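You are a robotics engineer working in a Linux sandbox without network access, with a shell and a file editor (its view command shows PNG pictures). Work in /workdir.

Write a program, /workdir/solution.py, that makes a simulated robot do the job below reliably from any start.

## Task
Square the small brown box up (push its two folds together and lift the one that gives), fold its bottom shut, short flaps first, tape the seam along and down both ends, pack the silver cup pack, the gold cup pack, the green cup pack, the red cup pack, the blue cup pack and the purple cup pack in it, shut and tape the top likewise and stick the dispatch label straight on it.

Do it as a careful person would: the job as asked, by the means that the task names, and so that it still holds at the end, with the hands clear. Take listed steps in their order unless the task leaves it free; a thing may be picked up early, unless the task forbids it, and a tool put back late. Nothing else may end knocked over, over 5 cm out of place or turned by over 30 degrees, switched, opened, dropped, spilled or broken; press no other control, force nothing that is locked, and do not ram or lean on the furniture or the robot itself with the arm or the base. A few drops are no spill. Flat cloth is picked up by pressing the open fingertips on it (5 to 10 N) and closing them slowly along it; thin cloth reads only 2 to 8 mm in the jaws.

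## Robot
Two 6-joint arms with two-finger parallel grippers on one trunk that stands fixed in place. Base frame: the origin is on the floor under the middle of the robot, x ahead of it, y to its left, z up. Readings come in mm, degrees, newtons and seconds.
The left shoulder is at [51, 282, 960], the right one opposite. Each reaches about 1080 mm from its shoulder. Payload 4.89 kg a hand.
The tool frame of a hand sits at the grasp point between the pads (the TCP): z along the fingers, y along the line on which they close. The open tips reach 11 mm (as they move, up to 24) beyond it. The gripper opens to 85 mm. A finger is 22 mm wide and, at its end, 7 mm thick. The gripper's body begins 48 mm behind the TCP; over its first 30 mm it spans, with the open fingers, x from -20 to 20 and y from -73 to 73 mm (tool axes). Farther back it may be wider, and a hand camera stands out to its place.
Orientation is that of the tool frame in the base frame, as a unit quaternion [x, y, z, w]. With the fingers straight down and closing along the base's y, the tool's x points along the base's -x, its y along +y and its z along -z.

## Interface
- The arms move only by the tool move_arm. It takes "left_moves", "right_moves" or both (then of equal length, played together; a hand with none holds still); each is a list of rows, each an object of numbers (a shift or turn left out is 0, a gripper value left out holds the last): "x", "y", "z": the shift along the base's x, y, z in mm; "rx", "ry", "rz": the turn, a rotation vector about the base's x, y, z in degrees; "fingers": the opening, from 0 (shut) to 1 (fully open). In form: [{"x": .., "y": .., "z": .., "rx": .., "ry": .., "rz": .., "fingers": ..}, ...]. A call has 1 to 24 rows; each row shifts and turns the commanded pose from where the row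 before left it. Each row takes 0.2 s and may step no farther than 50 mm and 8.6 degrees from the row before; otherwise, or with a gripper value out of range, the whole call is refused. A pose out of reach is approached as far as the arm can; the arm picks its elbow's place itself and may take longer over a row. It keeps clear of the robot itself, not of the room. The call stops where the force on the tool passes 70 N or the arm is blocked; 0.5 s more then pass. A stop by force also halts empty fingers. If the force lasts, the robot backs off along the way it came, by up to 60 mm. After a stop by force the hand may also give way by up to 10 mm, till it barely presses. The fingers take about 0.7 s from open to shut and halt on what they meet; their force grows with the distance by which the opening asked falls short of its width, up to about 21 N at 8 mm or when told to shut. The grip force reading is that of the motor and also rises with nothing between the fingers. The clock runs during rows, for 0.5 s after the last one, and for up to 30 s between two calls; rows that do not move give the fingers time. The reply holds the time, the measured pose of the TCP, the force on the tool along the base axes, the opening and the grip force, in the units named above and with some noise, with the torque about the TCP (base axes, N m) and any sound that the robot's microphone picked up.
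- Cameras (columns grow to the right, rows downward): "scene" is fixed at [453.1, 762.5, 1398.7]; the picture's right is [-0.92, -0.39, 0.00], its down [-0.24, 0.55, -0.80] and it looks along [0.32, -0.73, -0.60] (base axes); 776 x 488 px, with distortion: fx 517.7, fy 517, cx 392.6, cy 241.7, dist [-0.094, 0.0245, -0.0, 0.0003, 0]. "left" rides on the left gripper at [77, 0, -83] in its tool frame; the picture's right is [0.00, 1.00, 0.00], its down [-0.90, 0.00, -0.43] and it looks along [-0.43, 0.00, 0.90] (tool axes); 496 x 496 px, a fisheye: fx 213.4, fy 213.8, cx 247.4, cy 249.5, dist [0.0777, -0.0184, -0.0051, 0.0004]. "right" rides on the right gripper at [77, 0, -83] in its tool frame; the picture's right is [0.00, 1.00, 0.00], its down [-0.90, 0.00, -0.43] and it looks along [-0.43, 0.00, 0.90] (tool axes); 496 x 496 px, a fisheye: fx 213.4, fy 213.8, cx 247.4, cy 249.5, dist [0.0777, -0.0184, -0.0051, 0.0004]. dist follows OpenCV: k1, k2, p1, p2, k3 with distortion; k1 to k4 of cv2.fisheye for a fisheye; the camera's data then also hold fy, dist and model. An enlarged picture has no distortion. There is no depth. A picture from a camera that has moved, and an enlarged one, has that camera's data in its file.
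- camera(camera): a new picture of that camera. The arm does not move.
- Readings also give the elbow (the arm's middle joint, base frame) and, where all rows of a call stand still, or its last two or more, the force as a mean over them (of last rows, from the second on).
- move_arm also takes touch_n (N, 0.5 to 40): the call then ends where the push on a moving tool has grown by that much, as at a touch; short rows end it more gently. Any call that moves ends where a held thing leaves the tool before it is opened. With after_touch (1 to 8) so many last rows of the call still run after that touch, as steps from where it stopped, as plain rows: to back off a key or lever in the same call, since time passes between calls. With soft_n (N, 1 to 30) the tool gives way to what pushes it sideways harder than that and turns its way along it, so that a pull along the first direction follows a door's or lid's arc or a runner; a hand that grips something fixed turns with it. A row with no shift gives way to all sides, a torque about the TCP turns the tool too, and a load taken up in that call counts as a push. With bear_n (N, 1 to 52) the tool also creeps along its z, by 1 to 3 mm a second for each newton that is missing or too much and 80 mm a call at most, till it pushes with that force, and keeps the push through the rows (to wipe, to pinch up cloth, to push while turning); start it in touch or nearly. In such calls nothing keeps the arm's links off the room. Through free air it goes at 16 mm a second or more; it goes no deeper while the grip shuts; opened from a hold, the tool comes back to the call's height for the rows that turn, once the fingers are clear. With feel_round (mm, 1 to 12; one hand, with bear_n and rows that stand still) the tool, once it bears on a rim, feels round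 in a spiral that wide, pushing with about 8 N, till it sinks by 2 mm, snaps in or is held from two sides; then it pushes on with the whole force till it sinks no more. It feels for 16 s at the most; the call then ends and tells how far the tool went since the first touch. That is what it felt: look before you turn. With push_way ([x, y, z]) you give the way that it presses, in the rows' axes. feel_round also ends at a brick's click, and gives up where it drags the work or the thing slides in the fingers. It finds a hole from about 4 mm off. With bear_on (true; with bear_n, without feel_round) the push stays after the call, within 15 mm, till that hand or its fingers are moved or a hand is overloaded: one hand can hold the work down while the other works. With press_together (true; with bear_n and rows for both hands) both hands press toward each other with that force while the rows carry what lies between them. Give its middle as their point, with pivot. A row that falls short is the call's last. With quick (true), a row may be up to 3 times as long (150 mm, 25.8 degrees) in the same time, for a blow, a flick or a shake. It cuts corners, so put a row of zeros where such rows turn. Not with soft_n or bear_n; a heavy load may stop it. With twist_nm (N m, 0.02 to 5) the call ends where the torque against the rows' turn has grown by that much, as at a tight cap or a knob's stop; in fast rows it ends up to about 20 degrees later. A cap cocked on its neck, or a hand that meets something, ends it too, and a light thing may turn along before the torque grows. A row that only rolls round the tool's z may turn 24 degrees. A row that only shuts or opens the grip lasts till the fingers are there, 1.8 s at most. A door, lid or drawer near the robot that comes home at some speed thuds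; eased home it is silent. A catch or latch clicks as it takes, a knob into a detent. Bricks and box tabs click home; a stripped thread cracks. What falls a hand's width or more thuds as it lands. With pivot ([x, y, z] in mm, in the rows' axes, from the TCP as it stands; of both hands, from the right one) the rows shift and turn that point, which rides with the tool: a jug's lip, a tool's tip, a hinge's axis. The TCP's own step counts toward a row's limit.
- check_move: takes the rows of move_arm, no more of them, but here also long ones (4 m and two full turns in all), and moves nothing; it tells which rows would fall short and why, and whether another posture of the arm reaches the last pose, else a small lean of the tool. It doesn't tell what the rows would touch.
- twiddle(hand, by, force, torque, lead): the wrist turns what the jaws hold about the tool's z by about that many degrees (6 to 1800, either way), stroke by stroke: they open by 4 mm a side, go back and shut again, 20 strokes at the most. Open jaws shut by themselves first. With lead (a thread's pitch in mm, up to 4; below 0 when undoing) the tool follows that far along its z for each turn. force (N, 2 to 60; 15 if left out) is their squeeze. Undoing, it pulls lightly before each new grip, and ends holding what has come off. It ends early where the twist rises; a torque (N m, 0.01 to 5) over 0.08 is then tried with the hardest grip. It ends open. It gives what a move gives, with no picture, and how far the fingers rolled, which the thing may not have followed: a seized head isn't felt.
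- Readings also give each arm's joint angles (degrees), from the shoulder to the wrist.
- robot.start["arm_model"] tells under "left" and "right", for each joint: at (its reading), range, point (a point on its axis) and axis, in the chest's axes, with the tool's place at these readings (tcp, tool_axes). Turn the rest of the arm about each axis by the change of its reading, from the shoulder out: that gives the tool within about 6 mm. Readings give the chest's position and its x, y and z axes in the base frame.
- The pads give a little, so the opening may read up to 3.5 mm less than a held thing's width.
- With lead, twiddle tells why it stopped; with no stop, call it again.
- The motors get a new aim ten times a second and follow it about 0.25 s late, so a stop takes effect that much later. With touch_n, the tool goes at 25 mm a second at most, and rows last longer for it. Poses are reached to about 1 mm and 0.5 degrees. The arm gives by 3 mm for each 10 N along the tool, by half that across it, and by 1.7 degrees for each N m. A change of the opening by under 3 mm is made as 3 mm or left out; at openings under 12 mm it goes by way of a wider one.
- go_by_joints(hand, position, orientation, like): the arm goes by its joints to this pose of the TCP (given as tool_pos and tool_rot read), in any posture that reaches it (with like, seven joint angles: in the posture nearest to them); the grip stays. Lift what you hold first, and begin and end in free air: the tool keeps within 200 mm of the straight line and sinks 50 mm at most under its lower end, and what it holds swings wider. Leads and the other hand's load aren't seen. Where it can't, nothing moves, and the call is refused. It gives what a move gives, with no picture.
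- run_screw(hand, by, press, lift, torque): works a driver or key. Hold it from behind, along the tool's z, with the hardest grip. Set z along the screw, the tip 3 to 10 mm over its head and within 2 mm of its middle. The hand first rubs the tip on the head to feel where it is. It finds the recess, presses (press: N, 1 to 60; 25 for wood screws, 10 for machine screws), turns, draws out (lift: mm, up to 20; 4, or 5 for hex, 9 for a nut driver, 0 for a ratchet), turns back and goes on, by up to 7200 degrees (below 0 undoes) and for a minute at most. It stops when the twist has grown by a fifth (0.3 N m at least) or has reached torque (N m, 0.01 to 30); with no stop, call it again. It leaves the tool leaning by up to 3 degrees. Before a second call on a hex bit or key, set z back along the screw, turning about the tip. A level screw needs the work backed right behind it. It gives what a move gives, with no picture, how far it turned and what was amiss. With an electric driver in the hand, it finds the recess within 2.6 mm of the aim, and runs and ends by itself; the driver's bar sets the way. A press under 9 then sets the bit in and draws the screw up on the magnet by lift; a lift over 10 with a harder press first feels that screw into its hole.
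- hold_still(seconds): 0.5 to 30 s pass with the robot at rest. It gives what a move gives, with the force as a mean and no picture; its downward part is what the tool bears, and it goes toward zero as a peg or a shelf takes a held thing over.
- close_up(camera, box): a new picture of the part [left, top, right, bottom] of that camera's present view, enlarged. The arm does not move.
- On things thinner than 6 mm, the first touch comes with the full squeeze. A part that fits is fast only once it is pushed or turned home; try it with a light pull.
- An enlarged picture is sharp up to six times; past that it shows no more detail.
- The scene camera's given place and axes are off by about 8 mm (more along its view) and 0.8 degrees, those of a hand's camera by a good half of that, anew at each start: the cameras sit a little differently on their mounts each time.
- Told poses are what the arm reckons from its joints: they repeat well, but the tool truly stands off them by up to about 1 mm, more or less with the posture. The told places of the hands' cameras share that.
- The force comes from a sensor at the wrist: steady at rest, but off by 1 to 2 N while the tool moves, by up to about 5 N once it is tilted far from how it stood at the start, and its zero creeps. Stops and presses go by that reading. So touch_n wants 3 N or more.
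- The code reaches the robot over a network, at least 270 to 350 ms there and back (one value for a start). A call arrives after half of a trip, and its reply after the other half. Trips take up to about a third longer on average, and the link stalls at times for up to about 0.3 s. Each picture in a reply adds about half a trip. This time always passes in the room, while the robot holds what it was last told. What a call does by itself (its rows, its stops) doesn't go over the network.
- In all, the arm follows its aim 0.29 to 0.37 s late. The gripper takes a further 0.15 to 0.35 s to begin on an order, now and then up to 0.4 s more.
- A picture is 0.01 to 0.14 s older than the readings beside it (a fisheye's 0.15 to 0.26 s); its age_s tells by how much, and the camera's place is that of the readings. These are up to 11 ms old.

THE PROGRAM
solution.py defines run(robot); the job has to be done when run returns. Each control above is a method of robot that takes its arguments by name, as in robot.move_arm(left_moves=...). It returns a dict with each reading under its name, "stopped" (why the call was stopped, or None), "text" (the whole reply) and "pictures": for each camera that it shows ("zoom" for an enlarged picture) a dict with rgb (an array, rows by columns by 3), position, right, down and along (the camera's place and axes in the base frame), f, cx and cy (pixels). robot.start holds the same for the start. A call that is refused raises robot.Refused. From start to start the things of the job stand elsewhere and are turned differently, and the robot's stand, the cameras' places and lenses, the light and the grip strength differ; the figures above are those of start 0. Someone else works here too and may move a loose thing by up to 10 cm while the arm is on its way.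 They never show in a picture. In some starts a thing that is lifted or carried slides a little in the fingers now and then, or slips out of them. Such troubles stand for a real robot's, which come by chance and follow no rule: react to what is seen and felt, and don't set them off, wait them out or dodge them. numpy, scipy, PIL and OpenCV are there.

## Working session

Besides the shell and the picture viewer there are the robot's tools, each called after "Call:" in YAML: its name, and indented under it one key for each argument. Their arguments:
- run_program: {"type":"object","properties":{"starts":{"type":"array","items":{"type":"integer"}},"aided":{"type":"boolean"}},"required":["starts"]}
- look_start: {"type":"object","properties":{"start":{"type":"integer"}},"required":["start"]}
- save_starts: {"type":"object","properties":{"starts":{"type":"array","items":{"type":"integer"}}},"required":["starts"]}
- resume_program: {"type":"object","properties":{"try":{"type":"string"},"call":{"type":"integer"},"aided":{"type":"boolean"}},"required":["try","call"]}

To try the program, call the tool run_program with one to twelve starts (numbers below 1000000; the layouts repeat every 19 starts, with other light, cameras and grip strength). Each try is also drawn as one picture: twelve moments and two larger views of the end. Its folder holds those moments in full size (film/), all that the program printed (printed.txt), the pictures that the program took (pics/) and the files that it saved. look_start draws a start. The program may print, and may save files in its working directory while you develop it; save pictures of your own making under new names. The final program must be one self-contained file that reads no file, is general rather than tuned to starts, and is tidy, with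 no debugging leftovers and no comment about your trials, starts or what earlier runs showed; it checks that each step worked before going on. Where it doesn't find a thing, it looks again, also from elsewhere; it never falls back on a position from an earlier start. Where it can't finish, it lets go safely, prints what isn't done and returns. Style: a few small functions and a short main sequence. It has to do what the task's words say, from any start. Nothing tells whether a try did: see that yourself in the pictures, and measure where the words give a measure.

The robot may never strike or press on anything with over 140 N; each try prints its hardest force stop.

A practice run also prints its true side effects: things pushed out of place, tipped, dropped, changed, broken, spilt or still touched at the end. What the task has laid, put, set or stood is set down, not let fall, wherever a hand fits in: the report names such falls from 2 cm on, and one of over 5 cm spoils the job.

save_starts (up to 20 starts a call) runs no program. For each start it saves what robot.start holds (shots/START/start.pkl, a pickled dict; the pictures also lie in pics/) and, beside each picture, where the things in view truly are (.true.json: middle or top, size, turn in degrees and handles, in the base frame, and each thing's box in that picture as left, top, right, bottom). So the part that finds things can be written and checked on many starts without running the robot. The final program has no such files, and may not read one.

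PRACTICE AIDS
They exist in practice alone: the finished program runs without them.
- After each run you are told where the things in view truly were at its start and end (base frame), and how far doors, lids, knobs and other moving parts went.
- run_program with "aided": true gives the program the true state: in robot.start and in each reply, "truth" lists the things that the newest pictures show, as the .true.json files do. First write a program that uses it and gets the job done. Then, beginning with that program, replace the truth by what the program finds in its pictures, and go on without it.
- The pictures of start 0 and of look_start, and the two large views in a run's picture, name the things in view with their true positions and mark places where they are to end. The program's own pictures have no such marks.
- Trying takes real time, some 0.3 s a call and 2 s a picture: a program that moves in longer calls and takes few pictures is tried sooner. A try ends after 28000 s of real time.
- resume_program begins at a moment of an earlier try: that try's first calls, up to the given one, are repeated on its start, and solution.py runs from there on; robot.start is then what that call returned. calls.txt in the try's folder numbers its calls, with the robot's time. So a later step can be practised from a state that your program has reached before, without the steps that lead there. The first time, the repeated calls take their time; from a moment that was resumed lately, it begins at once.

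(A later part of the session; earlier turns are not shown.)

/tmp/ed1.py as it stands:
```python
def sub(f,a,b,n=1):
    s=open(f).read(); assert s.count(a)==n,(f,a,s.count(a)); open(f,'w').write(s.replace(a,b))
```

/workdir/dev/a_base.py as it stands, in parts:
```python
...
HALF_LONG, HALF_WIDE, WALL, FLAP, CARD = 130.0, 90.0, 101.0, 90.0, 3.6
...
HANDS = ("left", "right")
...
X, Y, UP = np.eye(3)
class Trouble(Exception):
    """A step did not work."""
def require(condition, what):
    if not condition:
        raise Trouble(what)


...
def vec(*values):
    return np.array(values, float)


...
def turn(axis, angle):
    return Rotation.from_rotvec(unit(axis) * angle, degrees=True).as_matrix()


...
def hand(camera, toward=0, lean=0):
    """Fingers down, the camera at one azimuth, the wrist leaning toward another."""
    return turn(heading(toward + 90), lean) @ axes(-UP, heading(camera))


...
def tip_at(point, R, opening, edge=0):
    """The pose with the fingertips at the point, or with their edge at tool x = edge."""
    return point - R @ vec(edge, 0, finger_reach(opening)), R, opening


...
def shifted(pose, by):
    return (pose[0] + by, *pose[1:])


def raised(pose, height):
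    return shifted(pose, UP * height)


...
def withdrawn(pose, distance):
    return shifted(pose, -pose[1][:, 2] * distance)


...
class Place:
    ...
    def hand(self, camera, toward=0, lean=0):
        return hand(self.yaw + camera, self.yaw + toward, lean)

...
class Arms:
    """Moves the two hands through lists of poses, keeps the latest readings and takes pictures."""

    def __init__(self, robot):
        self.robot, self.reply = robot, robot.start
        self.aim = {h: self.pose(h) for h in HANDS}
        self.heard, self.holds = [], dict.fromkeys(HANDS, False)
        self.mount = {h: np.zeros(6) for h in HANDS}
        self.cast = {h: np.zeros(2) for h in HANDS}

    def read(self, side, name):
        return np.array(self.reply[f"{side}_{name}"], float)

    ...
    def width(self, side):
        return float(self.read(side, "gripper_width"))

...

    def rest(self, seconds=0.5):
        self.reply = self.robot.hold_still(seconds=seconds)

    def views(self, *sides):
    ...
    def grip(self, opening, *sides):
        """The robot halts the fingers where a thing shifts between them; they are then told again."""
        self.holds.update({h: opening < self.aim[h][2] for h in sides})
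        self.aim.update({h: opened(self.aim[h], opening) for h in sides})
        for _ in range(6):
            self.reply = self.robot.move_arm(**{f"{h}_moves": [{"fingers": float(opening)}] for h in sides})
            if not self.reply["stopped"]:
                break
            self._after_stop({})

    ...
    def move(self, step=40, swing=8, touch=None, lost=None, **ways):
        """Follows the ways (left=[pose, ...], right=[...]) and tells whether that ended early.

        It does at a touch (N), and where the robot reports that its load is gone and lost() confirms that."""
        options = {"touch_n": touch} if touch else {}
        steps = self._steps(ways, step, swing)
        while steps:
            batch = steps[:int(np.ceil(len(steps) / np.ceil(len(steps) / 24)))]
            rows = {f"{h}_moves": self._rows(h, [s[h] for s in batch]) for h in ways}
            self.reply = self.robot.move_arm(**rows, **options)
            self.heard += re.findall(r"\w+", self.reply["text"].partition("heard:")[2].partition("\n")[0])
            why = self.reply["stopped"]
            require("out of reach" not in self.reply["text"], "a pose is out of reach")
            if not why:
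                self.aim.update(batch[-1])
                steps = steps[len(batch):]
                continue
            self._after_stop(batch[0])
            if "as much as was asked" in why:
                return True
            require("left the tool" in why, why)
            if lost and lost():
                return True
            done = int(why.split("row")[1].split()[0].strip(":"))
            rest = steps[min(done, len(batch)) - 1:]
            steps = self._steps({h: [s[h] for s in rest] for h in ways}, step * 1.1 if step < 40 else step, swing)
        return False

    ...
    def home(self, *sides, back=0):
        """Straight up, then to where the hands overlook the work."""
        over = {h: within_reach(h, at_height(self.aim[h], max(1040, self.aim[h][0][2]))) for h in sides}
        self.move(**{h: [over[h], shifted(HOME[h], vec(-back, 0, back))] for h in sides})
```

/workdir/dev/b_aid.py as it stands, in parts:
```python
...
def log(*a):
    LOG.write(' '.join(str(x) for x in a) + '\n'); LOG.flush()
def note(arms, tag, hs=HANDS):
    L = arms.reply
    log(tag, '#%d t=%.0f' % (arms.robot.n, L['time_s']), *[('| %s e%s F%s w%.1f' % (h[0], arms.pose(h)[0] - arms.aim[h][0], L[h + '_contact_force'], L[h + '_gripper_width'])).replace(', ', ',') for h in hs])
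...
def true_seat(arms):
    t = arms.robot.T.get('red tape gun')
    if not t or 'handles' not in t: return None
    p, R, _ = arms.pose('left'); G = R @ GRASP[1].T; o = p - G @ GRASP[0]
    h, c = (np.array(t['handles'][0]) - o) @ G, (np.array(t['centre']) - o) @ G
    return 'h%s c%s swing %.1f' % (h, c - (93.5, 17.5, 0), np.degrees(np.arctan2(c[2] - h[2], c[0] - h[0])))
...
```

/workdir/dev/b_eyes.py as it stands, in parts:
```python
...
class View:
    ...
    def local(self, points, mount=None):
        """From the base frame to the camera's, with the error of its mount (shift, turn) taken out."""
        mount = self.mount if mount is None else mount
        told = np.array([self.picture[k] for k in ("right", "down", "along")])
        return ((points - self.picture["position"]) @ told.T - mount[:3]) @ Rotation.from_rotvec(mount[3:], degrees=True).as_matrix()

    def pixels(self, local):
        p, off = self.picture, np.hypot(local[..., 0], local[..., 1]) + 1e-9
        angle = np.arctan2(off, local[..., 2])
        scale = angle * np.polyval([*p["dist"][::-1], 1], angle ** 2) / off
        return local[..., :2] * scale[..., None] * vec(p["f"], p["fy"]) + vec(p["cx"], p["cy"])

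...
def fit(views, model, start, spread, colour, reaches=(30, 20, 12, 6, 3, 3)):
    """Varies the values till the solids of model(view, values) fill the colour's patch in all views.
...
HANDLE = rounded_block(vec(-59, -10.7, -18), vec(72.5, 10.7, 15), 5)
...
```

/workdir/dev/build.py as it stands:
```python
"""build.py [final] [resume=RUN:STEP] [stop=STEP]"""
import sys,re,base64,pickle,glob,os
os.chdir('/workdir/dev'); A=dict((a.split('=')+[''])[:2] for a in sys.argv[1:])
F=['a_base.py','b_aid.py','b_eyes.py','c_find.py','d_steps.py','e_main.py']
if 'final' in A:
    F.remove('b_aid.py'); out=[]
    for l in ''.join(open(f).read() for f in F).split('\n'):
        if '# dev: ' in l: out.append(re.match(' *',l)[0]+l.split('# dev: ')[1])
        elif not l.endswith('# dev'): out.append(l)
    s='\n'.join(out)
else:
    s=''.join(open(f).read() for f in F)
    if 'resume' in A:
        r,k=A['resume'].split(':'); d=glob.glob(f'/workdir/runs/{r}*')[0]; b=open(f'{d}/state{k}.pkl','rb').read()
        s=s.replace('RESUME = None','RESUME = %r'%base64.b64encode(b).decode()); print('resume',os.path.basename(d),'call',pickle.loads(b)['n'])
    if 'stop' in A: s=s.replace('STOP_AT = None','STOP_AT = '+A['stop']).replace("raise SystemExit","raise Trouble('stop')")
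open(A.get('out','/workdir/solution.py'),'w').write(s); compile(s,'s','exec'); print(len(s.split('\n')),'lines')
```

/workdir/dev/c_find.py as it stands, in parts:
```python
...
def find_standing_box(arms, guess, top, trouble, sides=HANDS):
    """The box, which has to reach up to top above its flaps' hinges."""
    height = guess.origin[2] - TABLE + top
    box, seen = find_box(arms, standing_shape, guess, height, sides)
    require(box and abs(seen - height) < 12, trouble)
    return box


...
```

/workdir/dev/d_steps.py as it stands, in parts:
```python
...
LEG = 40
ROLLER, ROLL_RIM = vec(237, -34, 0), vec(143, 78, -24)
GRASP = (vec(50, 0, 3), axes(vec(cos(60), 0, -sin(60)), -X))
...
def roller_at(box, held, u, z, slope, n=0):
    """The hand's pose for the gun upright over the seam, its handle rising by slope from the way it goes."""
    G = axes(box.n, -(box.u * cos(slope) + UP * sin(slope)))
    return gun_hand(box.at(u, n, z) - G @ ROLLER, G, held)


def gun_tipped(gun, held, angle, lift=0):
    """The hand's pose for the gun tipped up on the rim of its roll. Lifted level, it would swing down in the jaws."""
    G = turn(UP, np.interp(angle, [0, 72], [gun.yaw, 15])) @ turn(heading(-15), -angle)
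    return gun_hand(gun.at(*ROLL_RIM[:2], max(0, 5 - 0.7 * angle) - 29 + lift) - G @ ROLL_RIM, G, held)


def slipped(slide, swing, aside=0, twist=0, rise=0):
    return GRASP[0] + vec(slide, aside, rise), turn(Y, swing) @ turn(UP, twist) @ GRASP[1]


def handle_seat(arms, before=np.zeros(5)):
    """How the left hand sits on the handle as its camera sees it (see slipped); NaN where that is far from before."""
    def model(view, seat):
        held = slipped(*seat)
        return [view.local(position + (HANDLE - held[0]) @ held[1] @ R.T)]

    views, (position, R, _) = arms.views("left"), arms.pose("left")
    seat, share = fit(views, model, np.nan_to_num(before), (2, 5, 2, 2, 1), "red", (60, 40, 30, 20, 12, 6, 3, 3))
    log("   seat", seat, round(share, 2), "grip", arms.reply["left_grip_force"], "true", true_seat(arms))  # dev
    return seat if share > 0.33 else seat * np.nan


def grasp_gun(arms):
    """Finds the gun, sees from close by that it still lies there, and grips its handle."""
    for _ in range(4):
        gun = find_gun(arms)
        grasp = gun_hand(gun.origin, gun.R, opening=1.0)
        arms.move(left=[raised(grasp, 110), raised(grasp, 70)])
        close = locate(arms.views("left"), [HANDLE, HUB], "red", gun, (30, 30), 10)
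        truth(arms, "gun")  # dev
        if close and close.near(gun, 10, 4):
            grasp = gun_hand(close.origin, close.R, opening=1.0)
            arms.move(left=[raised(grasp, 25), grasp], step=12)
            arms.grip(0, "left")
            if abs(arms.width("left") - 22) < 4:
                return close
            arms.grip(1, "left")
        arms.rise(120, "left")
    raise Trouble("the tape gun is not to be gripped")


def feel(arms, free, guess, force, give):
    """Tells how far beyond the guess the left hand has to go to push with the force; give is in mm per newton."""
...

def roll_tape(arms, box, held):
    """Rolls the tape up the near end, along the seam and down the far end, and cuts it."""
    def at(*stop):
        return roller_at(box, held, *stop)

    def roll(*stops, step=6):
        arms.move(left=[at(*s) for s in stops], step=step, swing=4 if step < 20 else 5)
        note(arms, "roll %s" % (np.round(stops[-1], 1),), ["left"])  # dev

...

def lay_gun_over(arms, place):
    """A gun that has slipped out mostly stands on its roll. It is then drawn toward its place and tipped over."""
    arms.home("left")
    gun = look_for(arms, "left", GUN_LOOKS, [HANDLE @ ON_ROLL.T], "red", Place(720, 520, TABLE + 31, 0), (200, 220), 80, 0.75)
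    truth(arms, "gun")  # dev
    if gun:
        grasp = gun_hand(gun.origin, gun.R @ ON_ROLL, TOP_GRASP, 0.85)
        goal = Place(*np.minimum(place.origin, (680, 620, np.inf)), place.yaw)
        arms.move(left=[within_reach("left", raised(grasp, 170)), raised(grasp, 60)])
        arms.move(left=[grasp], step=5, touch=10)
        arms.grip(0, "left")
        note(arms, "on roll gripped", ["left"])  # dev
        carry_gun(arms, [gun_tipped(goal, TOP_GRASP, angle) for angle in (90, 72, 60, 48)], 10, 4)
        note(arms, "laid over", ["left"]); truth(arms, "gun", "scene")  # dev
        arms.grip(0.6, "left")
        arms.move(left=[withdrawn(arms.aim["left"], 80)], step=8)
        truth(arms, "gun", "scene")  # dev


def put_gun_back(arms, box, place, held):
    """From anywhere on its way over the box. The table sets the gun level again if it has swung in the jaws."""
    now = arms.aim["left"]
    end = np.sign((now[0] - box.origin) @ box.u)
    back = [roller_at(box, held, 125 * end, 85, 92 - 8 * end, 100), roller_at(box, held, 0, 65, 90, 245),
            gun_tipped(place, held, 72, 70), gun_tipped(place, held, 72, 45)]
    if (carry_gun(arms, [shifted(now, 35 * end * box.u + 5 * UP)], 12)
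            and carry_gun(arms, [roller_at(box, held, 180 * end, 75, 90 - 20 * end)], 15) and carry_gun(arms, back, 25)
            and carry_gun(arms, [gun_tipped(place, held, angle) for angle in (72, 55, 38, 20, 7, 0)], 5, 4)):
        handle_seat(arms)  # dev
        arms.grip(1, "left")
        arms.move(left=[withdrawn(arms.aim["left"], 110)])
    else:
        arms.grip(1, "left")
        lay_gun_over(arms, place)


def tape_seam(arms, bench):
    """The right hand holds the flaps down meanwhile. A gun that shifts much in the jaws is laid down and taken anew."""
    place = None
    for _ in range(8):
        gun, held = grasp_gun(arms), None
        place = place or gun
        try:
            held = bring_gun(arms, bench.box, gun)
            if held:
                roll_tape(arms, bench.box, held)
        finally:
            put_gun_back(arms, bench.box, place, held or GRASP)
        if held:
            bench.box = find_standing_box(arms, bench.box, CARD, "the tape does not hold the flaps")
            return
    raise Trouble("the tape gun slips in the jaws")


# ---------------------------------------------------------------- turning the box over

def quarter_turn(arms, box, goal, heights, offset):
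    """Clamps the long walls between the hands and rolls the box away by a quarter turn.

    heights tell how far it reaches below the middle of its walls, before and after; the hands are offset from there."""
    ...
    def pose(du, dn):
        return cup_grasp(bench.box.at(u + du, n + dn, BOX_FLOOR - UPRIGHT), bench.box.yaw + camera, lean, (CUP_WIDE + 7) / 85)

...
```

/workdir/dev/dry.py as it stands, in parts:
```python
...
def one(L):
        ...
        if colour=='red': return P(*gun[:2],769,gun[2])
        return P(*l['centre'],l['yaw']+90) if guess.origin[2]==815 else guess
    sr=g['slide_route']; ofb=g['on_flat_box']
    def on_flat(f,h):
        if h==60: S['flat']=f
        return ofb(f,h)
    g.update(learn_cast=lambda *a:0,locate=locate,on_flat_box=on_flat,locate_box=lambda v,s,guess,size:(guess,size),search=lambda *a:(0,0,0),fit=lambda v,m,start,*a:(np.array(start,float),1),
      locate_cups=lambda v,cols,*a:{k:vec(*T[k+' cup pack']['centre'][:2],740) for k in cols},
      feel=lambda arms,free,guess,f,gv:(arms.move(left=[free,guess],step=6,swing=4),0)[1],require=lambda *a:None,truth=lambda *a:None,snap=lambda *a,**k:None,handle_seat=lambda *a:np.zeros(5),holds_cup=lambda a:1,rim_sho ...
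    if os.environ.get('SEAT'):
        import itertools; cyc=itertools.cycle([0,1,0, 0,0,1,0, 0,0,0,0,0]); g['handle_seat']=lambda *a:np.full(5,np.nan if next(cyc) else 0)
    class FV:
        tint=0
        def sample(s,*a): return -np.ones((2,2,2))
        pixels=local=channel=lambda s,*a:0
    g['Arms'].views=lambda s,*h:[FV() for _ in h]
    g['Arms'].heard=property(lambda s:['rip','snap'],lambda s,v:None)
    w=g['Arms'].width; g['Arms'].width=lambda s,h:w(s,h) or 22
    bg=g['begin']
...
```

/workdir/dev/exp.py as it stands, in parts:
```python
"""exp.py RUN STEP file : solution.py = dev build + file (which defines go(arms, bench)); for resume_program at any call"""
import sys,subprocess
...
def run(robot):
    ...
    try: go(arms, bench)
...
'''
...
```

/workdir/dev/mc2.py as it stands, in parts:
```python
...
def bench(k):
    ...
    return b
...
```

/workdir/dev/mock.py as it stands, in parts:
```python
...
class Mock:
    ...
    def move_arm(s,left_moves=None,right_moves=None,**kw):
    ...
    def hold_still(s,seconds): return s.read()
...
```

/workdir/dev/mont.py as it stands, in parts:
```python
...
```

```bash
cd /workdir/dev && cat > /tmp/e15.py <<'E'
exec(open('/tmp/ed1.py').read().split('\n\n')[0] if False else "def sub(f,a,b,n=1):\n    s=open(f).read(); assert s.count(a)==n,(f,a,s.count(a)); open(f,'w').write(s.replace(a,b))")
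A='a_base.py'; D='d_steps.py'
sub(A,'''    def rest(self, seconds=0.5):
        self.reply = self.robot.hold_still(seconds=seconds)
''','''    def _take(self, reply):
        self.reply = reply
        self.heard += re.findall("rip|snap", reply["text"].partition("heard:")[2].partition("\\n")[0])

    def rest(self, seconds=0.5):
        self._take(self.robot.hold_still(seconds=seconds))
''')
sub(A,'''            self.reply = self.robot.move_arm(**{f"{h}_moves": [{"fingers": float(opening)}] for h in sides})
''','''            self._take(self.robot.move_arm(**{f"{h}_moves": [{"fingers": float(opening)}] for h in sides}))
''')
sub(A,'''            self.reply = self.robot.move_arm(**rows, **options)
            self.heard += re.findall(r"\\w+", self.reply["text"].partition("heard:")[2].partition("\\n")[0])
''','''            self._take(self.robot.move_arm(**rows, **options))
''')
sub(A,"keeps the latest readings and takes pictures.","keeps the latest readings and the tape's sounds, and takes pictures.")
s=open(D).read()
s=s.replace("ROLLER, ROLL_RIM = vec(237, -34, 0),","ROLLER, ROLL_RIM = vec(237, -34, -2.5),")
a,b=s.index("def slipped("),s.index("def grasp_gun(")
s=s[:a]+'''def slipped(slide, swing, aside=0, twist=0, rise=0):
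    return GRASP[0] + vec(slide, aside, rise), turn(Y, swing) @ turn(UP, twist) @ GRASP[1]


class Slip(Trouble):
    """The gun has to be laid down and taken anew."""


class Seat:
    """How the left hand sits on the gun's handle, as its camera sees it."""

    def __init__(self, arms):
        self.arms, self.held = arms, GRASP
        self.first = self.look(np.zeros(5))

    def look(self, before):
        """The values for slipped; NaN where they are far from those before."""
        def model(view, values):
            held = slipped(*values)
            return [view.local(position + (HANDLE - held[0]) @ held[1] @ R.T)]

        views, (position, R, _) = self.arms.views("left"), self.arms.pose("left")
        values, share = fit(views, model, np.nan_to_num(before), (2, 5, 2, 2, 1), "red", (60, 40, 30, 20, 12, 6, 3, 3))
        log("   seat", values, round(share, 2), "grip", self.arms.reply["left_grip_force"], "true", true_seat(self.arms))  # dev
        return values if share > 0.33 else values * np.nan

    def follow(self):
        """The hand can make up for a little sliding and swinging; a handle that has sunk leaves the swing uncertain."""
        slide, swing, _, _, rise = self.look(self.first) - self.first
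        if not (abs(slide) < 12 and abs(swing) < 6.5 and rise < 1.8):
            raise Slip
        self.held = slipped(slide, swing)


'''+s[b:]
a,b=s.index("def roll_tape("),s.index("def lay_gun_over(")
s=s[:a]+'''def steady_box(arms, box):
    """The right hand presses on the box beside the gun's way."""
    beside = tip_at(box.at(-10, -58, CARD), box.hand(-125, -125, 35), 0.0, 11)
    arms.move(right=[raised(arms.aim["right"], 35), raised(beside, 25)], step=12)
    arms.move(right=[raised(beside, -9)], step=4)


def roll_tape(arms, box, seat):
    """Rolls the tape up the near end, along the seam and down the far end, and cuts it."""
    def at(*stop):
        return roller_at(box, seat.held, *stop)

    def roll(*stops, step=6):
        arms.move(left=[at(*stop) for stop in stops], step=step, swing=4)
        note(arms, "roll %s" % (np.round(stops[-1], 1),), ["left"])  # dev

    def press_on(free, guess, give, onward):
        """Feels for a face and rolls to onward(how far beyond the guess it is). Tape that sticks on card is heard."""
        for _ in range(3):
            roll(free)
            seat.follow()
            before = len(arms.heard)
            stop = onward(feel(arms, at(*free), at(*guess), 7.5, give))
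            roll(stop)
            if mending or "rip" in arms.heard[before:]:
                return stop[:2]
        raise Slip

    mending = bool(arms.heard)
    near, _ = press_on((-158, -LEG, 110), (-137, -LEG, 110), 1.4, lambda beyond: (beyond - 137, 4 - LEG, 110))
    roll((near, -4, 110), (near - 6, 10, 110), (near - 3, 18, 110), step=4)
    _, top = press_on((-122, 21, 108), (-122, 9, 108), 0.7, lambda beyond: (-100, 9 - beyond, 105))
    steady_box(arms, box)
    roll((0, top, 80), (120, top, 42), step=12)
    roll((131, top, 38), (142, top, 36), (150, 2, 35), step=4)
    # The far wall swings the roller down by as much as it pushes it out.
    far, low = press_on((151, -14, 35), (135, -14, 35), 1.3, lambda beyond: (135 - beyond, 7 + beyond - LEG, 35))
    for harder in (0, 2, 4):
        roll((far - harder, low, 35), (far + 1 - harder, low, 50), step=3)
        if arms.heard[-1] == "snap":
            break


def carry_gun(arms, poses, step, swing=5, touch=None):
    """Tells whether the gun has got there, still in the hand."""
    def lost():
        return arms.width("left") < 10

    return not (lost() or arms.move(left=poses, step=step, swing=swing, touch=touch, lost=lost))


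def bring_gun(arms, box, gun, seat):
    """Takes the gripped gun to the near end of the box."""
    def carry(poses, *how):
        if not carry_gun(arms, poses, *how):
            raise Slip

    over = [roller_at(box, GRASP, *stop) for stop in ((-20, 70, 90, 230), (-100, 85, 100, 90), (-175, 80, 110))]
    carry([gun_tipped(gun, GRASP, angle) for angle in (7, 20, 38, 55, 72)], 10, 4)
    note(arms, "tipped", ["left"])  # dev
    carry([gun_tipped(gun, GRASP, 72, 70), *over], 25)
    seat.follow()
    carry([roller_at(box, seat.held, -175, -LEG, 110)], 25)


'''+s[b:]
a,b=s.index("def put_gun_back("),s.index("# ---------------------------------------------------------------- turning")
s=s[:a]+'''def put_gun_back(arms, box, place, held):
    """From anywhere on its way over the box. The table sets the gun level again if it has swung in the jaws."""
    now = arms.aim["left"]
    end = np.sign((now[0] - box.origin) @ box.u)
    back = [roller_at(box, held, 125 * end, 85, 92 - 8 * end, 100), roller_at(box, held, 0, 65, 90, 245),
            gun_tipped(place, held, 72, 70), gun_tipped(place, held, 72, 45)]
    laid = (carry_gun(arms, [shifted(now, 35 * end * box.u + 5 * UP)], 12)
            and carry_gun(arms, [roller_at(box, held, 180 * end, 75, 90 - 20 * end)], 15) and carry_gun(arms, back, 25)
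            and carry_gun(arms, [gun_tipped(place, held, angle) for angle in (72, 55, 38, 20, 7, 0)], 5, 4, 30))
    note(arms, "laid %s" % laid, ["left"])  # dev
    arms.grip(1, "left")
    if laid:
        arms.move(left=[withdrawn(arms.aim["left"], 110)])
    else:
        lay_gun_over(arms, place)


def seam_taped(arms, box):
    """Looks whether there is tape, which is less blue than the card, all along the seam and down both ends."""
    def contrast(view, end):
        stops = [(u, CARD) for u in range(0, 121, 15)] + [(HALF_LONG + CARD, z) for z in (-12, -27, -42)]
        across = np.array([[box.at(end * u, n, z) for n in range(-48, 49, 3)] for u, z in stops])
        blue = view.sample(view.tint[..., 1], view.pixels(view.local(across)))
        log("   tape", ((np.c_[blue[:, :5], blue[:, -5:]].mean(1) - blue[:, 12:-12].mean(1)) * 100).round())  # dev
        return np.c_[blue[:, :5], blue[:, -5:]].mean(1) - blue[:, 12:-12].mean(1)

    arms.move(left=[(box.at(185, 30, 120), box.hand(20, 180, 12), 1.0)])
    views = arms.views(*HANDS)
    arms.home("left")
    return not any((contrast(view, end) < 0.06).any() for view, end in zip(views, (1, -1)))


def tape_seam(arms, bench):
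    """The right hand holds the flaps down meanwhile. A strip that has a gap is gone over again."""
    place, arms.heard = None, []
    for _ in range(8):
        gun, seat = grasp_gun(arms), Seat(arms)
        place = place or gun
        try:
            bring_gun(arms, bench.box, gun, seat)
            roll_tape(arms, bench.box, seat)
        except Slip:
            log("   SLIP")  # dev
            continue
        finally:
            put_gun_back(arms, bench.box, place, seat.held)
        require(arms.heard[-1] == "snap", "the tape is not cut")
        bench.box = find_standing_box(arms, bench.box, CARD, "the tape does not hold the flaps")
        if seam_taped(arms, bench.box):
            return
        steady_box(arms, bench.box)
    raise Trouble("the tape does not cover the seam")


'''+s[b:]
open(D,'w').write(s)
# dry run stubs
sub('dry.py',"handle_seat=lambda *a:np.zeros(5),","seam_taped_=0,")
sub('dry.py',"""        import itertools; cyc=itertools.cycle([0,1,0, 0,0,1,0, 0,0,0,0,0]); g['handle_seat']=lambda *a:np.full(5,np.nan if next(cyc) else 0)""",
"""        import itertools; cyc=itertools.cycle([0,1, 0,0,1, 0,0,0,1, 0,0,0,0,1, 0,0,0,0,0, 0,0,0,0,0]); g['Seat'].look=lambda *a:np.full(5,np.nan if next(cyc) else 0)
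        st=g['seam_taped']; c2=itertools.cycle([0,1]); g['seam_taped']=lambda *a:(st(*a),next(c2))[1]
    else: g['Seat'].look=lambda *a:np.zeros(5)""")
sub('dry.py',"        tint=0\n        def sample(s,*a): return -np.ones((2,2,2))","        tint=np.zeros((2,2))\n        def sample(s,*a): return -np.ones((2,1))*(abs(np.arange(33)-16)<9)-0.2")
E
python3 /tmp/e15.py && python3 build.py && OMP_NUM_THREADS=1 ./py dry.py 1 5 | cut -c1-220 && SEAT=1 OMP_NUM_THREADS=1 ./py dry.py 1 11 | cut -c1-220
```

```text
1638 lines
layout 1 t=768 gun(694, 541, -10) (325,10) (-30,245,20)4.2 (265,15) (60,155,20)8.5 (135,15) (60,245,20)5.5 (325,10) (60,185,20)7.5 (265,15) (60,155,20)8.5 (95,15) (60,245,20)5.5
layout 5 t=771 gun(721, 541, -12) (295,10) (60,185,20)7.5 (265,15) (0,185,20)6.4 (95,15) (60,245,20)5.5 (325,10) (60,185,20)7.5 (265,15) (60,155,20)8.5 (95,15) (60,245,20)5.5
layout 1 t=1448 gun(694, 541, -10) (325,10) (-30,245,20)4.2 (265,15) (60,155,20)8.5 (135,15) (60,245,20)5.5 (325,10) (60,185,20)7.5 (265,15) (60,155,20)8.5 (95,15) (60,245,20)5.5
layout 11 t=1452 gun(698, 513, -12) (325,10) (60,185,20)7.5 (275,15) (60,155,20)8.5 (95,15) (60,245,20)5.5 (325,10) (60,185,20)7.5 (265,15) (60,155,20)8.5 (95,15) (60,245,20)5.5
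```

```bash
cd /workdir/dev; cat > /tmp/x2.py <<'E'
def go(arms, bench):
    global roller_at
    count, follow, plain = [0], Seat.follow, roller_at
    def injected(self):
        count[0] += 1
        if count[0] == 3: raise Slip
        follow(self)
    def off(box, held, u, z, slope, n=0):
        return plain(box, held, u, z, slope, n + (28 if count[0] == 6 and u == 0 else 0))
    Seat.follow, roller_at = injected, off
    tape_seam(arms, bench)
    log("done")
E
python3 exp.py 071_start119 3 /tmp/x2.py keep
```

```text
resume 071_start119 call 123
1638 lines
```

Call:
resume_program:
  try: "071_start119"
  call: 123
  aided: true

```text
start 119: the program ran to its end; ended at 772 s after 248 calls; force stops 0; side effects: none; picture: runs/078_start119/film.png
truly, at the start (base frame, mm): small brown box middle [752.0, 251.0, 742.0], turned -90.0 degrees; silver cup pack middle [703.0, -103.0, 774.0], turned -166.0 degrees; small brown box inside top [707.0, 251.0, 833.0], turned -90.0 degrees; gold cup pack middle [838.0, -208.0, 774.0], turned 6.0 degrees; green cup pack middle [844.0, -101.0, 774.0], turned -126.0 degrees; red cup pack middle [675.0, -177.0, 774.0], turned -2.0 degrees; blue cup pack middle [740.0, -262.0, 774.0], turned -75.0 degrees; purple cup pack middle [838.0, -293.0, 774.0], turned -32.0 degrees; dispatch label middle [1008.0, -129.0, 815.0], turned -85.0 degrees; small brown box front bottom flap middle [655.0, 250.0, 742.0], turned to 0.0 degrees (shut 90.0, open 0.0); small brown box left bottom flap middle [659.0, 290.0, 749.0], turned to 0.0 degrees (shut 90.0, open 0.0); small brown box back bottom flap middle [657.0, 70.0, 752.0], turned to 0.0 degrees (shut 90.0, open 0.0); small brown box left wall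 middle [751.0, 291.0, 749.0], turned to 2.0 degrees (shut 90.0, open 0.0); small brown box back wall middle [753.0, 71.0, 752.0], turned to 178.0 degrees (shut 90.0, open 0.0); small brown box left top flap middle [844.0, 292.0, 749.0], turned to 0.0 degrees (shut 90.0, open 0.0); small brown box front top flap middle [848.0, 252.0, 742.0], turned to 0.0 degrees (shut 90.0, open 0.0)
truly, at the end (base frame, mm): small brown box middle [652.0, 223.0, 881.0], turned -144.0 degrees; silver cup pack middle [703.0, -103.0, 774.0], turned -166.0 degrees; small brown box inside top [707.0, 149.0, 926.0], turned -144.0 degrees; gold cup pack middle [838.0, -208.0, 774.0], turned 6.0 degrees; green cup pack middle [844.0, -101.0, 774.0], turned -126.0 degrees; red cup pack middle [675.0, -177.0, 774.0], turned -2.0 degrees; blue cup pack middle [740.0, -262.0, 774.0], turned -75.0 degrees; purple cup pack middle [838.0, -293.0, 774.0], turned -32.0 degrees; dispatch label middle [1008.0, -129.0, 815.0], turned -85.0 degrees; small brown box right bottom flap middle [637.0, 99.0, 926.0], turned to 92.6 degrees (shut 90.0, open 0.0); small brown box right wall middle [601.0, 71.0, 881.0], turned to 90.5 degrees (shut 90.0, open 0.0); small brown box front bottom flap middle [679.0, 186.0, 932.0], turned to 90.0 degrees (shut 90.0, open 0.0); small brown box back bottom flap middle [735.0, 112.0, 932.0], turned to 90.4 degrees (shut 90.0, open 0.0); small brown box left bottom flap middle [777.0, 200.0, 926.0], turned to 93.2 degrees (shut 90.0, open 0.0); small brown box back wall middle [762.0, 75.0, 881.0], turned to 89.5 degrees (shut 90.0, open 0.0); small brown box right top flap middle [601.0, 71.0, 789.0], turned to -0.0 degrees (shut 90.0, open 0.0)
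truly, parts that move: small brown box front bottom flap turns from 90 (shut) to 0 (open) degrees: 0 at the start, 0 to 90.4 on the way, 90 at the end; small brown box left bottom flap turns from 90 (shut) to 0 (open) degrees: 0 at the start, -1.5 to 155.5 on the way, 93.2 at the end; small brown box back bottom flap turns from 90 (shut) to 0 (open) degrees: 0 at the start, 0 to 90.4 on the way, 90.4 at the end; small brown box left wall turns from 90 (shut) to 0 (open) degrees: 2 at the start, 2 to 135 on the way, 90.5 at the end; small brown box back wall turns from 90 (shut) to 0 (open) degrees: 178 at the start, 45 to 178 on the way, 89.5 at the end; small brown box left top flap turns from 90 (shut) to 0 (open) degrees: 0 at the start, 0 to 0 on the way, -0 at the end; small brown box front top flap turns from 90 (shut) to 0 (open) degrees: 0 at the start, -0.4 to 0.8 on the way, -0.3 at the end; small brown box back top flap turns from 90 (shut) to 0 (open) degrees: 0 at the start, 0 to 1.5 on the way, 1.4 at the end
```

```bash
cd /workdir/dev && grep -v -E "^ +feel|locate red|T#.*gun" ../runs/078_start119/log.txt | cut -c1-135
```

```text
   seat [-0.2 -0.2  1.4 -0.2 -0.6] 0.89 grip 43.5 true h[ 0.3 -0.2 -0.6] c[ 0.6  0.1 -0.6] swing 0.0
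tipped #11 t=288 | l e[0.3 1.1 0.4] F[-0.8,-1.1,1.4] w22.0
   seat [-0.6  1.4 -0.6  0.  -0.3] 0.96 grip 43.6 true h[ 0.3 -0.1 -1.9] c[ 0.4 -0.2  0.6] swing 1.6
roll [-158  -40  110] #17 t=303 | l e[ 0.7 -0.2 -0.1] F[-1.6,-1.1,-4.2] w22.0
   seat [-0.6  1.5 -0.5  0.1 -0.9] 0.95 grip 43.7 true h[-0.2 -0.8 -2.5] c[-0.3  0.1  0.4] swing 1.8
   ! #26 move_arm 314.9 heard: rip
roll [-130.3  -36.   110. ] #29 t=319 | l e[-1.8 -1.3 -0.2] F[-5.9,-4.2,-5.0] w22.0
   ! #30 move_arm 322.6 heard: rip, rip
roll [-133.3   18.   110. ] #30 t=323 | l e[-0.   0.4 -0. ] F[-1.1,-1.0,-4.6] w22.0
roll [-122   21  108] #31 t=324 | l e[-0.7 -0.   0.4] F[-1.7,-0.8,-4.7] w22.0
   SLIP
   ! #34 move_arm 332.2 heard: snap
laid True #37 t=345 | l e[-1.7  0.2  1.3] F[-0.4,-2.4,-1.0] w22.0
   seat [ 0.1 -0.1  1.2 -0.2 -0.9] 0.89 grip 43.9 true h[ 0.5 -0.2 -0.4] c[-0.3  0.  -0.2] swing 0.1
   ! #50 move_arm 367.1 stopped in row 16 (left hand): the held thing left the tool; the commanded pose is now the
   SLIP
laid False #51 t=368 | l e[-0.2 -0.1  0.1] F[-0.6,-1.0,0.3] w0.0
   seat [ 1.2 -1.4  0.1 -0.7  0.1] 0.87 grip 44.0 true h[-0.  -0.   0.5] c[-0.  -0.   0.3] swing -0.1
tipped #73 t=407 | l e[0.3 0.1 1. ] F[-1.6,-0.8,-1.2] w22.0
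   seat [ 0.2  0.5 -0.9  0.  -1.3] 0.96 grip 43.7 true h[-0.7 -0.7 -0.6] c[-0.7 -0.2  1.2] swing 1.2
roll [-158  -40  110] #79 t=422 | l e[-0.1 -0.  -0.3] F[-1.7,-1.0,-4.7] w22.0
   seat [ 0.5  0.3 -0.6  0.1 -1.5] 0.93 grip 43.8 true h[-1.1 -0.3  0.3] c[-0.9 -0.4  0.3] swing -0.0
   ! #88 move_arm 432.9 heard: rip
roll [-129.8  -36.   110. ] #91 t=437 | l e[-2.  -1.6 -1. ] F[-6.0,-4.3,-5.3] w22.0
   ! #92 move_arm 440.8 heard: rip, rip
roll [-132.8   18.   110. ] #92 t=441 | l e[ 0.4 -0.2  0.3] F[-1.0,-0.8,-4.6] w22.0
roll [-122   21  108] #93 t=442 | l e[-0.3  0.5  0.3] F[-1.4,-0.6,-4.6] w22.0
   seat [ 0.3  0.3 -0.5 -0.6 -1.7] 0.91 grip 43.7 true h[-0.9 -0.8 -0.2] c[-0.5  0.4  1. ] swing 0.7
   ! #100 move_arm 451.0 heard: rip
   ! #103 move_arm 455.8 heard: rip
roll [-100.     7.9  105. ] #103 t=456 | l e[ 0.6 -0.4  1.5] F[-1.9,-1.4,2.0] w22.0
   ! #106 move_arm 466.7 heard: rip
   ! #107 move_arm 471.3 heard: snap, rip
roll [120.    7.9  42. ] #107 t=471 | l e[-0.4  0.7  0.3] F[-1.5,0.0,-1.0] w22.0
roll [150   2  35] #108 t=475 | l e[-0.2  1.1 -0.5] F[-0.4,0.4,-3.5] w22.0
roll [151 -14  35] #109 t=477 | l e[-0.2  1.2 -0.1] F[-0.8,0.0,-3.9] w22.0
   seat [-0.2  3.2 -0.2 -0.3 -1.5] 0.94 grip 44.0 true h[-1.3 -0.1 -2.6] c[-1.9  0.1  2.2] swing 3.0
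   ! #114 move_arm 483.1 heard: rip
   ! #117 move_arm 487.5 heard: rip
roll [138.1 -36.1  35. ] #117 t=488 | l e[1.3 2.1 0.6] F[4.7,4.5,-3.0] w22.4
   ! #118 move_arm 492.1 heard: rip, snap
roll [139.1 -36.1  50. ] #118 t=492 | l e[2.5 2.4 0.4] F[3.6,3.4,-5.1] w22.4
laid True #124 t=514 | l e[1.1 1.6 1.7] F[0.7,-0.9,-2.4] w22.0
   box standing_shape [705.4 148.1  36.  190.7] 0.93
     T#130 bbf=90 bw=89 fbf=90 lbf=93 lw=91 rbf=93 rtf=-0 rw=91 | in [705.0, 148.0, 926.0] -144.0 | front [651.0, 222.0, 881.0] -144.0 
   tape [-10.  -1.  -2.  -2.  -2.  50.  50.  49.  53.  16.  12.   9.]
   seat [-0.1 -0.4  1.  -0.1 -1.5] 0.88 grip 43.6 true h[0.6 0.4 0.4] c[ 0.1 -0.   0.1] swing -0.2
tipped #149 t=567 | l e[-0.2  0.2  0.4] F[-1.7,-0.2,0.1] w22.0
   seat [-9.2 -6.7  0.8  1.3 -3.7] 0.89 grip 43.9 true h[9.3 0.1 7.1] c[ 8.6 -0.6 -3.5] swing -6.5
roll [-158  -40  110] #155 t=583 | l e[ 0.9 -0.8  0.1] F[-1.3,-1.4,-4.2] w22.0
   seat [-8.7 -6.6  0.2  0.9 -3.9] 0.88 grip 43.8 true h[8.2 0.3 7.5] c[ 8.  -0.1 -3.3] swing -6.6
   ! #162 move_arm 591.6 heard: rip
roll [-132.2  -36.   110. ] #165 t=596 | l e[-1.8 -1.   0.2] F[-5.1,-4.4,-5.4] w22.4
   ! #166 move_arm 599.5 heard: rip
roll [-135.2   18.   110. ] #166 t=600 | l e[-0.2 -0.4  0.6] F[-1.6,-1.2,-4.9] w22.4
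roll [-122   21  108] #167 t=601 | l e[-0.5 -0.5 -0.4] F[-1.3,-1.3,-4.8] w22.4
   seat [-9.  -7.   1.1  0.3 -3.6] 0.91 grip 43.2 true h[ 8.6 -0.9  7.9] c[ 8.1  0.8 -3.1] swing -6.7
   SLIP
   ! #172 move_arm 611.0 heard: snap
laid True #175 t=624 | l e[0.9 0.3 1.9] F[-0.2,-1.5,-2.6] w22.0
   seat [ 0.4 -0.4  0.9 -0.1 -1.2] 0.88 grip 43.8 true h[ 0.1 -0.2  0.4] c[ 0.4 -0.5  0.9] swing 0.3
tipped #188 t=647 | l e[0.5 0.3 0.3] F[-1.2,-0.7,-3.9] w22.0
   seat [-0.2  0.4 -0.6  0.1 -2. ] 0.94 grip 44.5 true h[-0.2 -0.3  0.4] c[-0.  -0.4  1.1] swing 0.4
roll [-158  -40  110] #194 t=662 | l e[ 0.2 -0.4 -0. ] F[-1.5,-1.0,-3.9] w22.0
   seat [-0.3  0.5 -0.4  0.3 -2. ] 0.93 grip 43.4 true h[-0.2  0.3 -0.1] c[ 0.1 -0.3  1.2] swing 0.7
   ! #201 move_arm 670.7 heard: rip
   ! #204 move_arm 674.5 heard: rip
roll [-133.2  -36.   110. ] #204 t=674 | l e[-1.2 -1.3 -0.1] F[-6.2,-4.8,-5.5] w22.0
   ! #205 move_arm 678.5 heard: rip
roll [-136.2   18.   110. ] #205 t=678 | l e[ 0.4 -0.4  0.3] F[-1.4,-1.1,-4.8] w22.0
roll [-122   21  108] #206 t=680 | l e[ 0.2 -0.2  0.3] F[-1.4,-1.0,-5.0] w22.0
   seat [-0.7  0.3 -0.5 -0.5 -2.2] 0.91 grip 44.6 true h[ 0.1 -1.3  0.1] c[ 0.6 -0.1  0.9] swing 0.5
   ! #213 move_arm 688.8 heard: rip
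   ! #216 move_arm 693.4 heard: rip
roll [-100.     9.1  105. ] #216 t=693 | l e[0.3 0.2 1.6] F[-1.6,-1.2,1.6] w22.0
   ! #219 move_arm 702.8 heard: rip, rip, rip
   ! #220 move_arm 707.4 heard: rip, rip
roll [120.    9.1  42. ] #220 t=707 | l e[ 0.3  0.8 -0.1] F[-1.2,0.0,-1.9] w22.0
roll [150   2  35] #221 t=711 | l e[1.3 0.7 0.5] F[-0.5,-0.1,-3.5] w22.0
roll [151 -14  35] #222 t=713 | l e[0.7 0.7 0.4] F[-0.6,0.4,-3.3] w22.0
   seat [-1.3  2.1 -0.  -0.2 -2.3] 0.95 grip 44.0 true h[-0.4 -1.2 -1.2] c[-1.  -0.4  1.8] swing 1.9
   ! #227 move_arm 719.3 heard: rip
   ! #230 move_arm 723.7 heard: rip
roll [133.9 -31.9  35. ] #230 t=724 | l e[2.  2.7 1.6] F[5.1,4.5,-2.1] w22.4
   ! #231 move_arm 728.3 heard: snap
roll [134.9 -31.9  50. ] #231 t=728 | l e[2.4 3.3 0.1] F[4.4,3.6,-5.8] w22.4
laid True #237 t=750 | l e[-0.6 -0.4  0.8] F[0.2,-1.2,-2.0] w22.0
   box standing_shape [706.3 147.9  36.4 190.6] 0.94
     T#243 bbf=90 bw=90 fbf=90 lbf=93 rbf=93 rtf=-0 rw=90 | in [707.0, 149.0, 926.0] -144.0 | front [652.0, 223.0, 881.0] -144.0 90
   tape [nan 16. 44. 46. 48. 48. 49. 50. 50. 18. 13. 13.]
   tape [30. 32. 34. 34. 35. 33. 36. 35. 38. 55. 55. 55.]
done
```

```bash
cd /workdir/dev && ls ../runs/078_start119/pics/*.png | sort -V | tail -2; python3 mont.py 2 650 $(ls ../runs/078_start119/pics/*.png | sort -V | tail -2)
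```

```text
../runs/078_start119/pics/421_left.png
../runs/078_start119/pics/422_right.png
```

View /tmp/m.png

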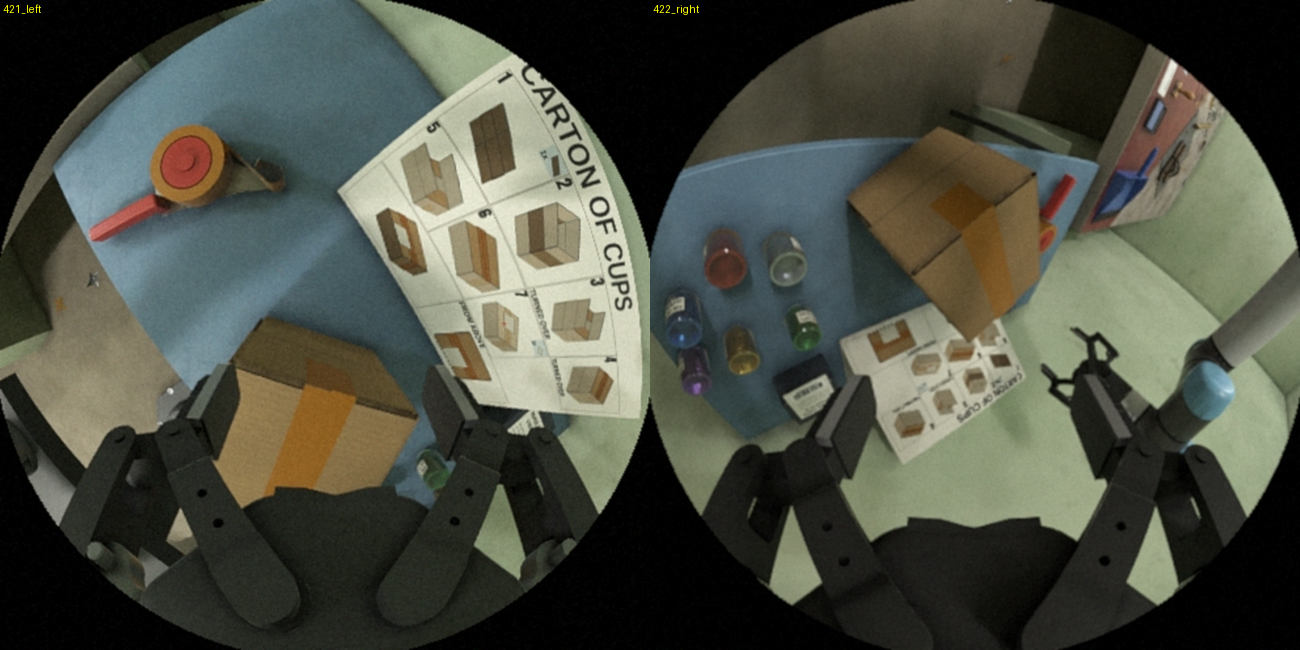

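```bash
cd /workdir/dev; wc -l *.py; grep -n "^def \|^class " d_steps.py
```

```text
   279 a_base.py
    69 b_aid.py
   244 b_eyes.py
    17 build.py
   141 c_find.py
   871 d_steps.py
    59 dry.py
    10 dry_gun.py
    40 dry_stray.py
    33 e_main.py
    15 ends.py
    11 exp.py
     4 insp.py
    39 kin.py
    15 lay.py
    23 mc.py
    29 mc2.py
    66 mock.py
    16 mont.py
    10 pic.py
    22 stocks.py
    10 strays.py
    25 sumry.py
    18 tapecheck.py
    34 tv.py
    47 vis.py
  2147 total
8:def slide_route(flat, things):
21:def on_flat_box(flat, height):
29:def slide_flat_box(arms, bench):
50:def squaring_poses(flat, angle):
64:def lift_fold(arms, flat):
85:def square_up(arms, bench):
93:def flap_grips(rim, R, wall_angle=90, out=0, opening=0.0):
104:def tip_up(arms, lying, wall_angle, goal):
136:def set_by_flaps(arms, box, goal, way):
154:def stand_up(arms, bench):
164:def on_flap(box, way, angle, R, opening, along=0, off=-2, lever=None):
173:def short_flaps(box, angle, off=-2):
178:def long_flaps(box, angle, off=-2):
183:def crease_short_flaps(arms, box, seconds, sides=HANDS):
192:def fold_long_flaps(arms, box, *sides):
206:def hold_seam(arms, box):
220:def fold_bottom(arms, bench):
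234:def fold_top(arms, bench):
264:def gun_hand(origin, G, held=GRASP, opening=0.0):
269:def roller_at(box, held, u, z, slope, n=0):
275:def gun_tipped(gun, held, angle, lift=0):
281:def slipped(slide, swing, aside=0, twist=0, rise=0):
285:class Slip(Trouble):
289:class Seat:
315:def grasp_gun(arms):
334:def feel(arms, free, guess, force, give):
352:def steady_box(arms, box):
359:def roll_tape(arms, box, seat):
395:def carry_gun(arms, poses, step, swing=5, touch=None):
403:def bring_gun(arms, box, gun, seat):
417:def lay_gun_over(arms, place):
436:def put_gun_back(arms, box, place, held):
453:def seam_taped(arms, box):
468:def tape_seam(arms, bench):
492:def quarter_turn(arms, box, goal, heights, offset):
517:def turn_over(arms, bench):
539:def cup_grasp(foot, camera, lean, opening=0.9):
543:def over_flaps(pose):
547:def hand_room(bench, pose, lift=80):
559:def free_way(bench, foot, liked, least):
565:def holds_cup(arms):
574:def squeeze_cup(arms, width):
585:def carry_cup(arms, poses, step):
594:def set_down(arms, pose):
602:def grasp_cup(arms, foot, way):
615:def low_way(bench, grasp, way, camera):
632:def stow_cup(arms, route, place):
645:def slot_pose(bench, u, n, camera, lean):
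657:def pack_cup(arms, bench, colour):
675:def look_down_on(arms, point):
680:def find_strays(arms, bench, guesses, count):
695:def take_stock(arms, bench):
713:def stray_grasp(middle, camera, lean, roll, width):
717:def way_down(bench, grasp):
725:def stray_way(bench, stray):
740:def lodged(bench, stray):
746:def clear_stray(arms, bench, stray):
771:def tip_stray(arms, stray):
785:def pack(arms, bench):
805:def pinch(place, skew, u, z, pitch, opening=0.0):
811:def take_label(arms):
826:def lay_label(arms, spot, at):
855:def label_box(arms, bench):
```

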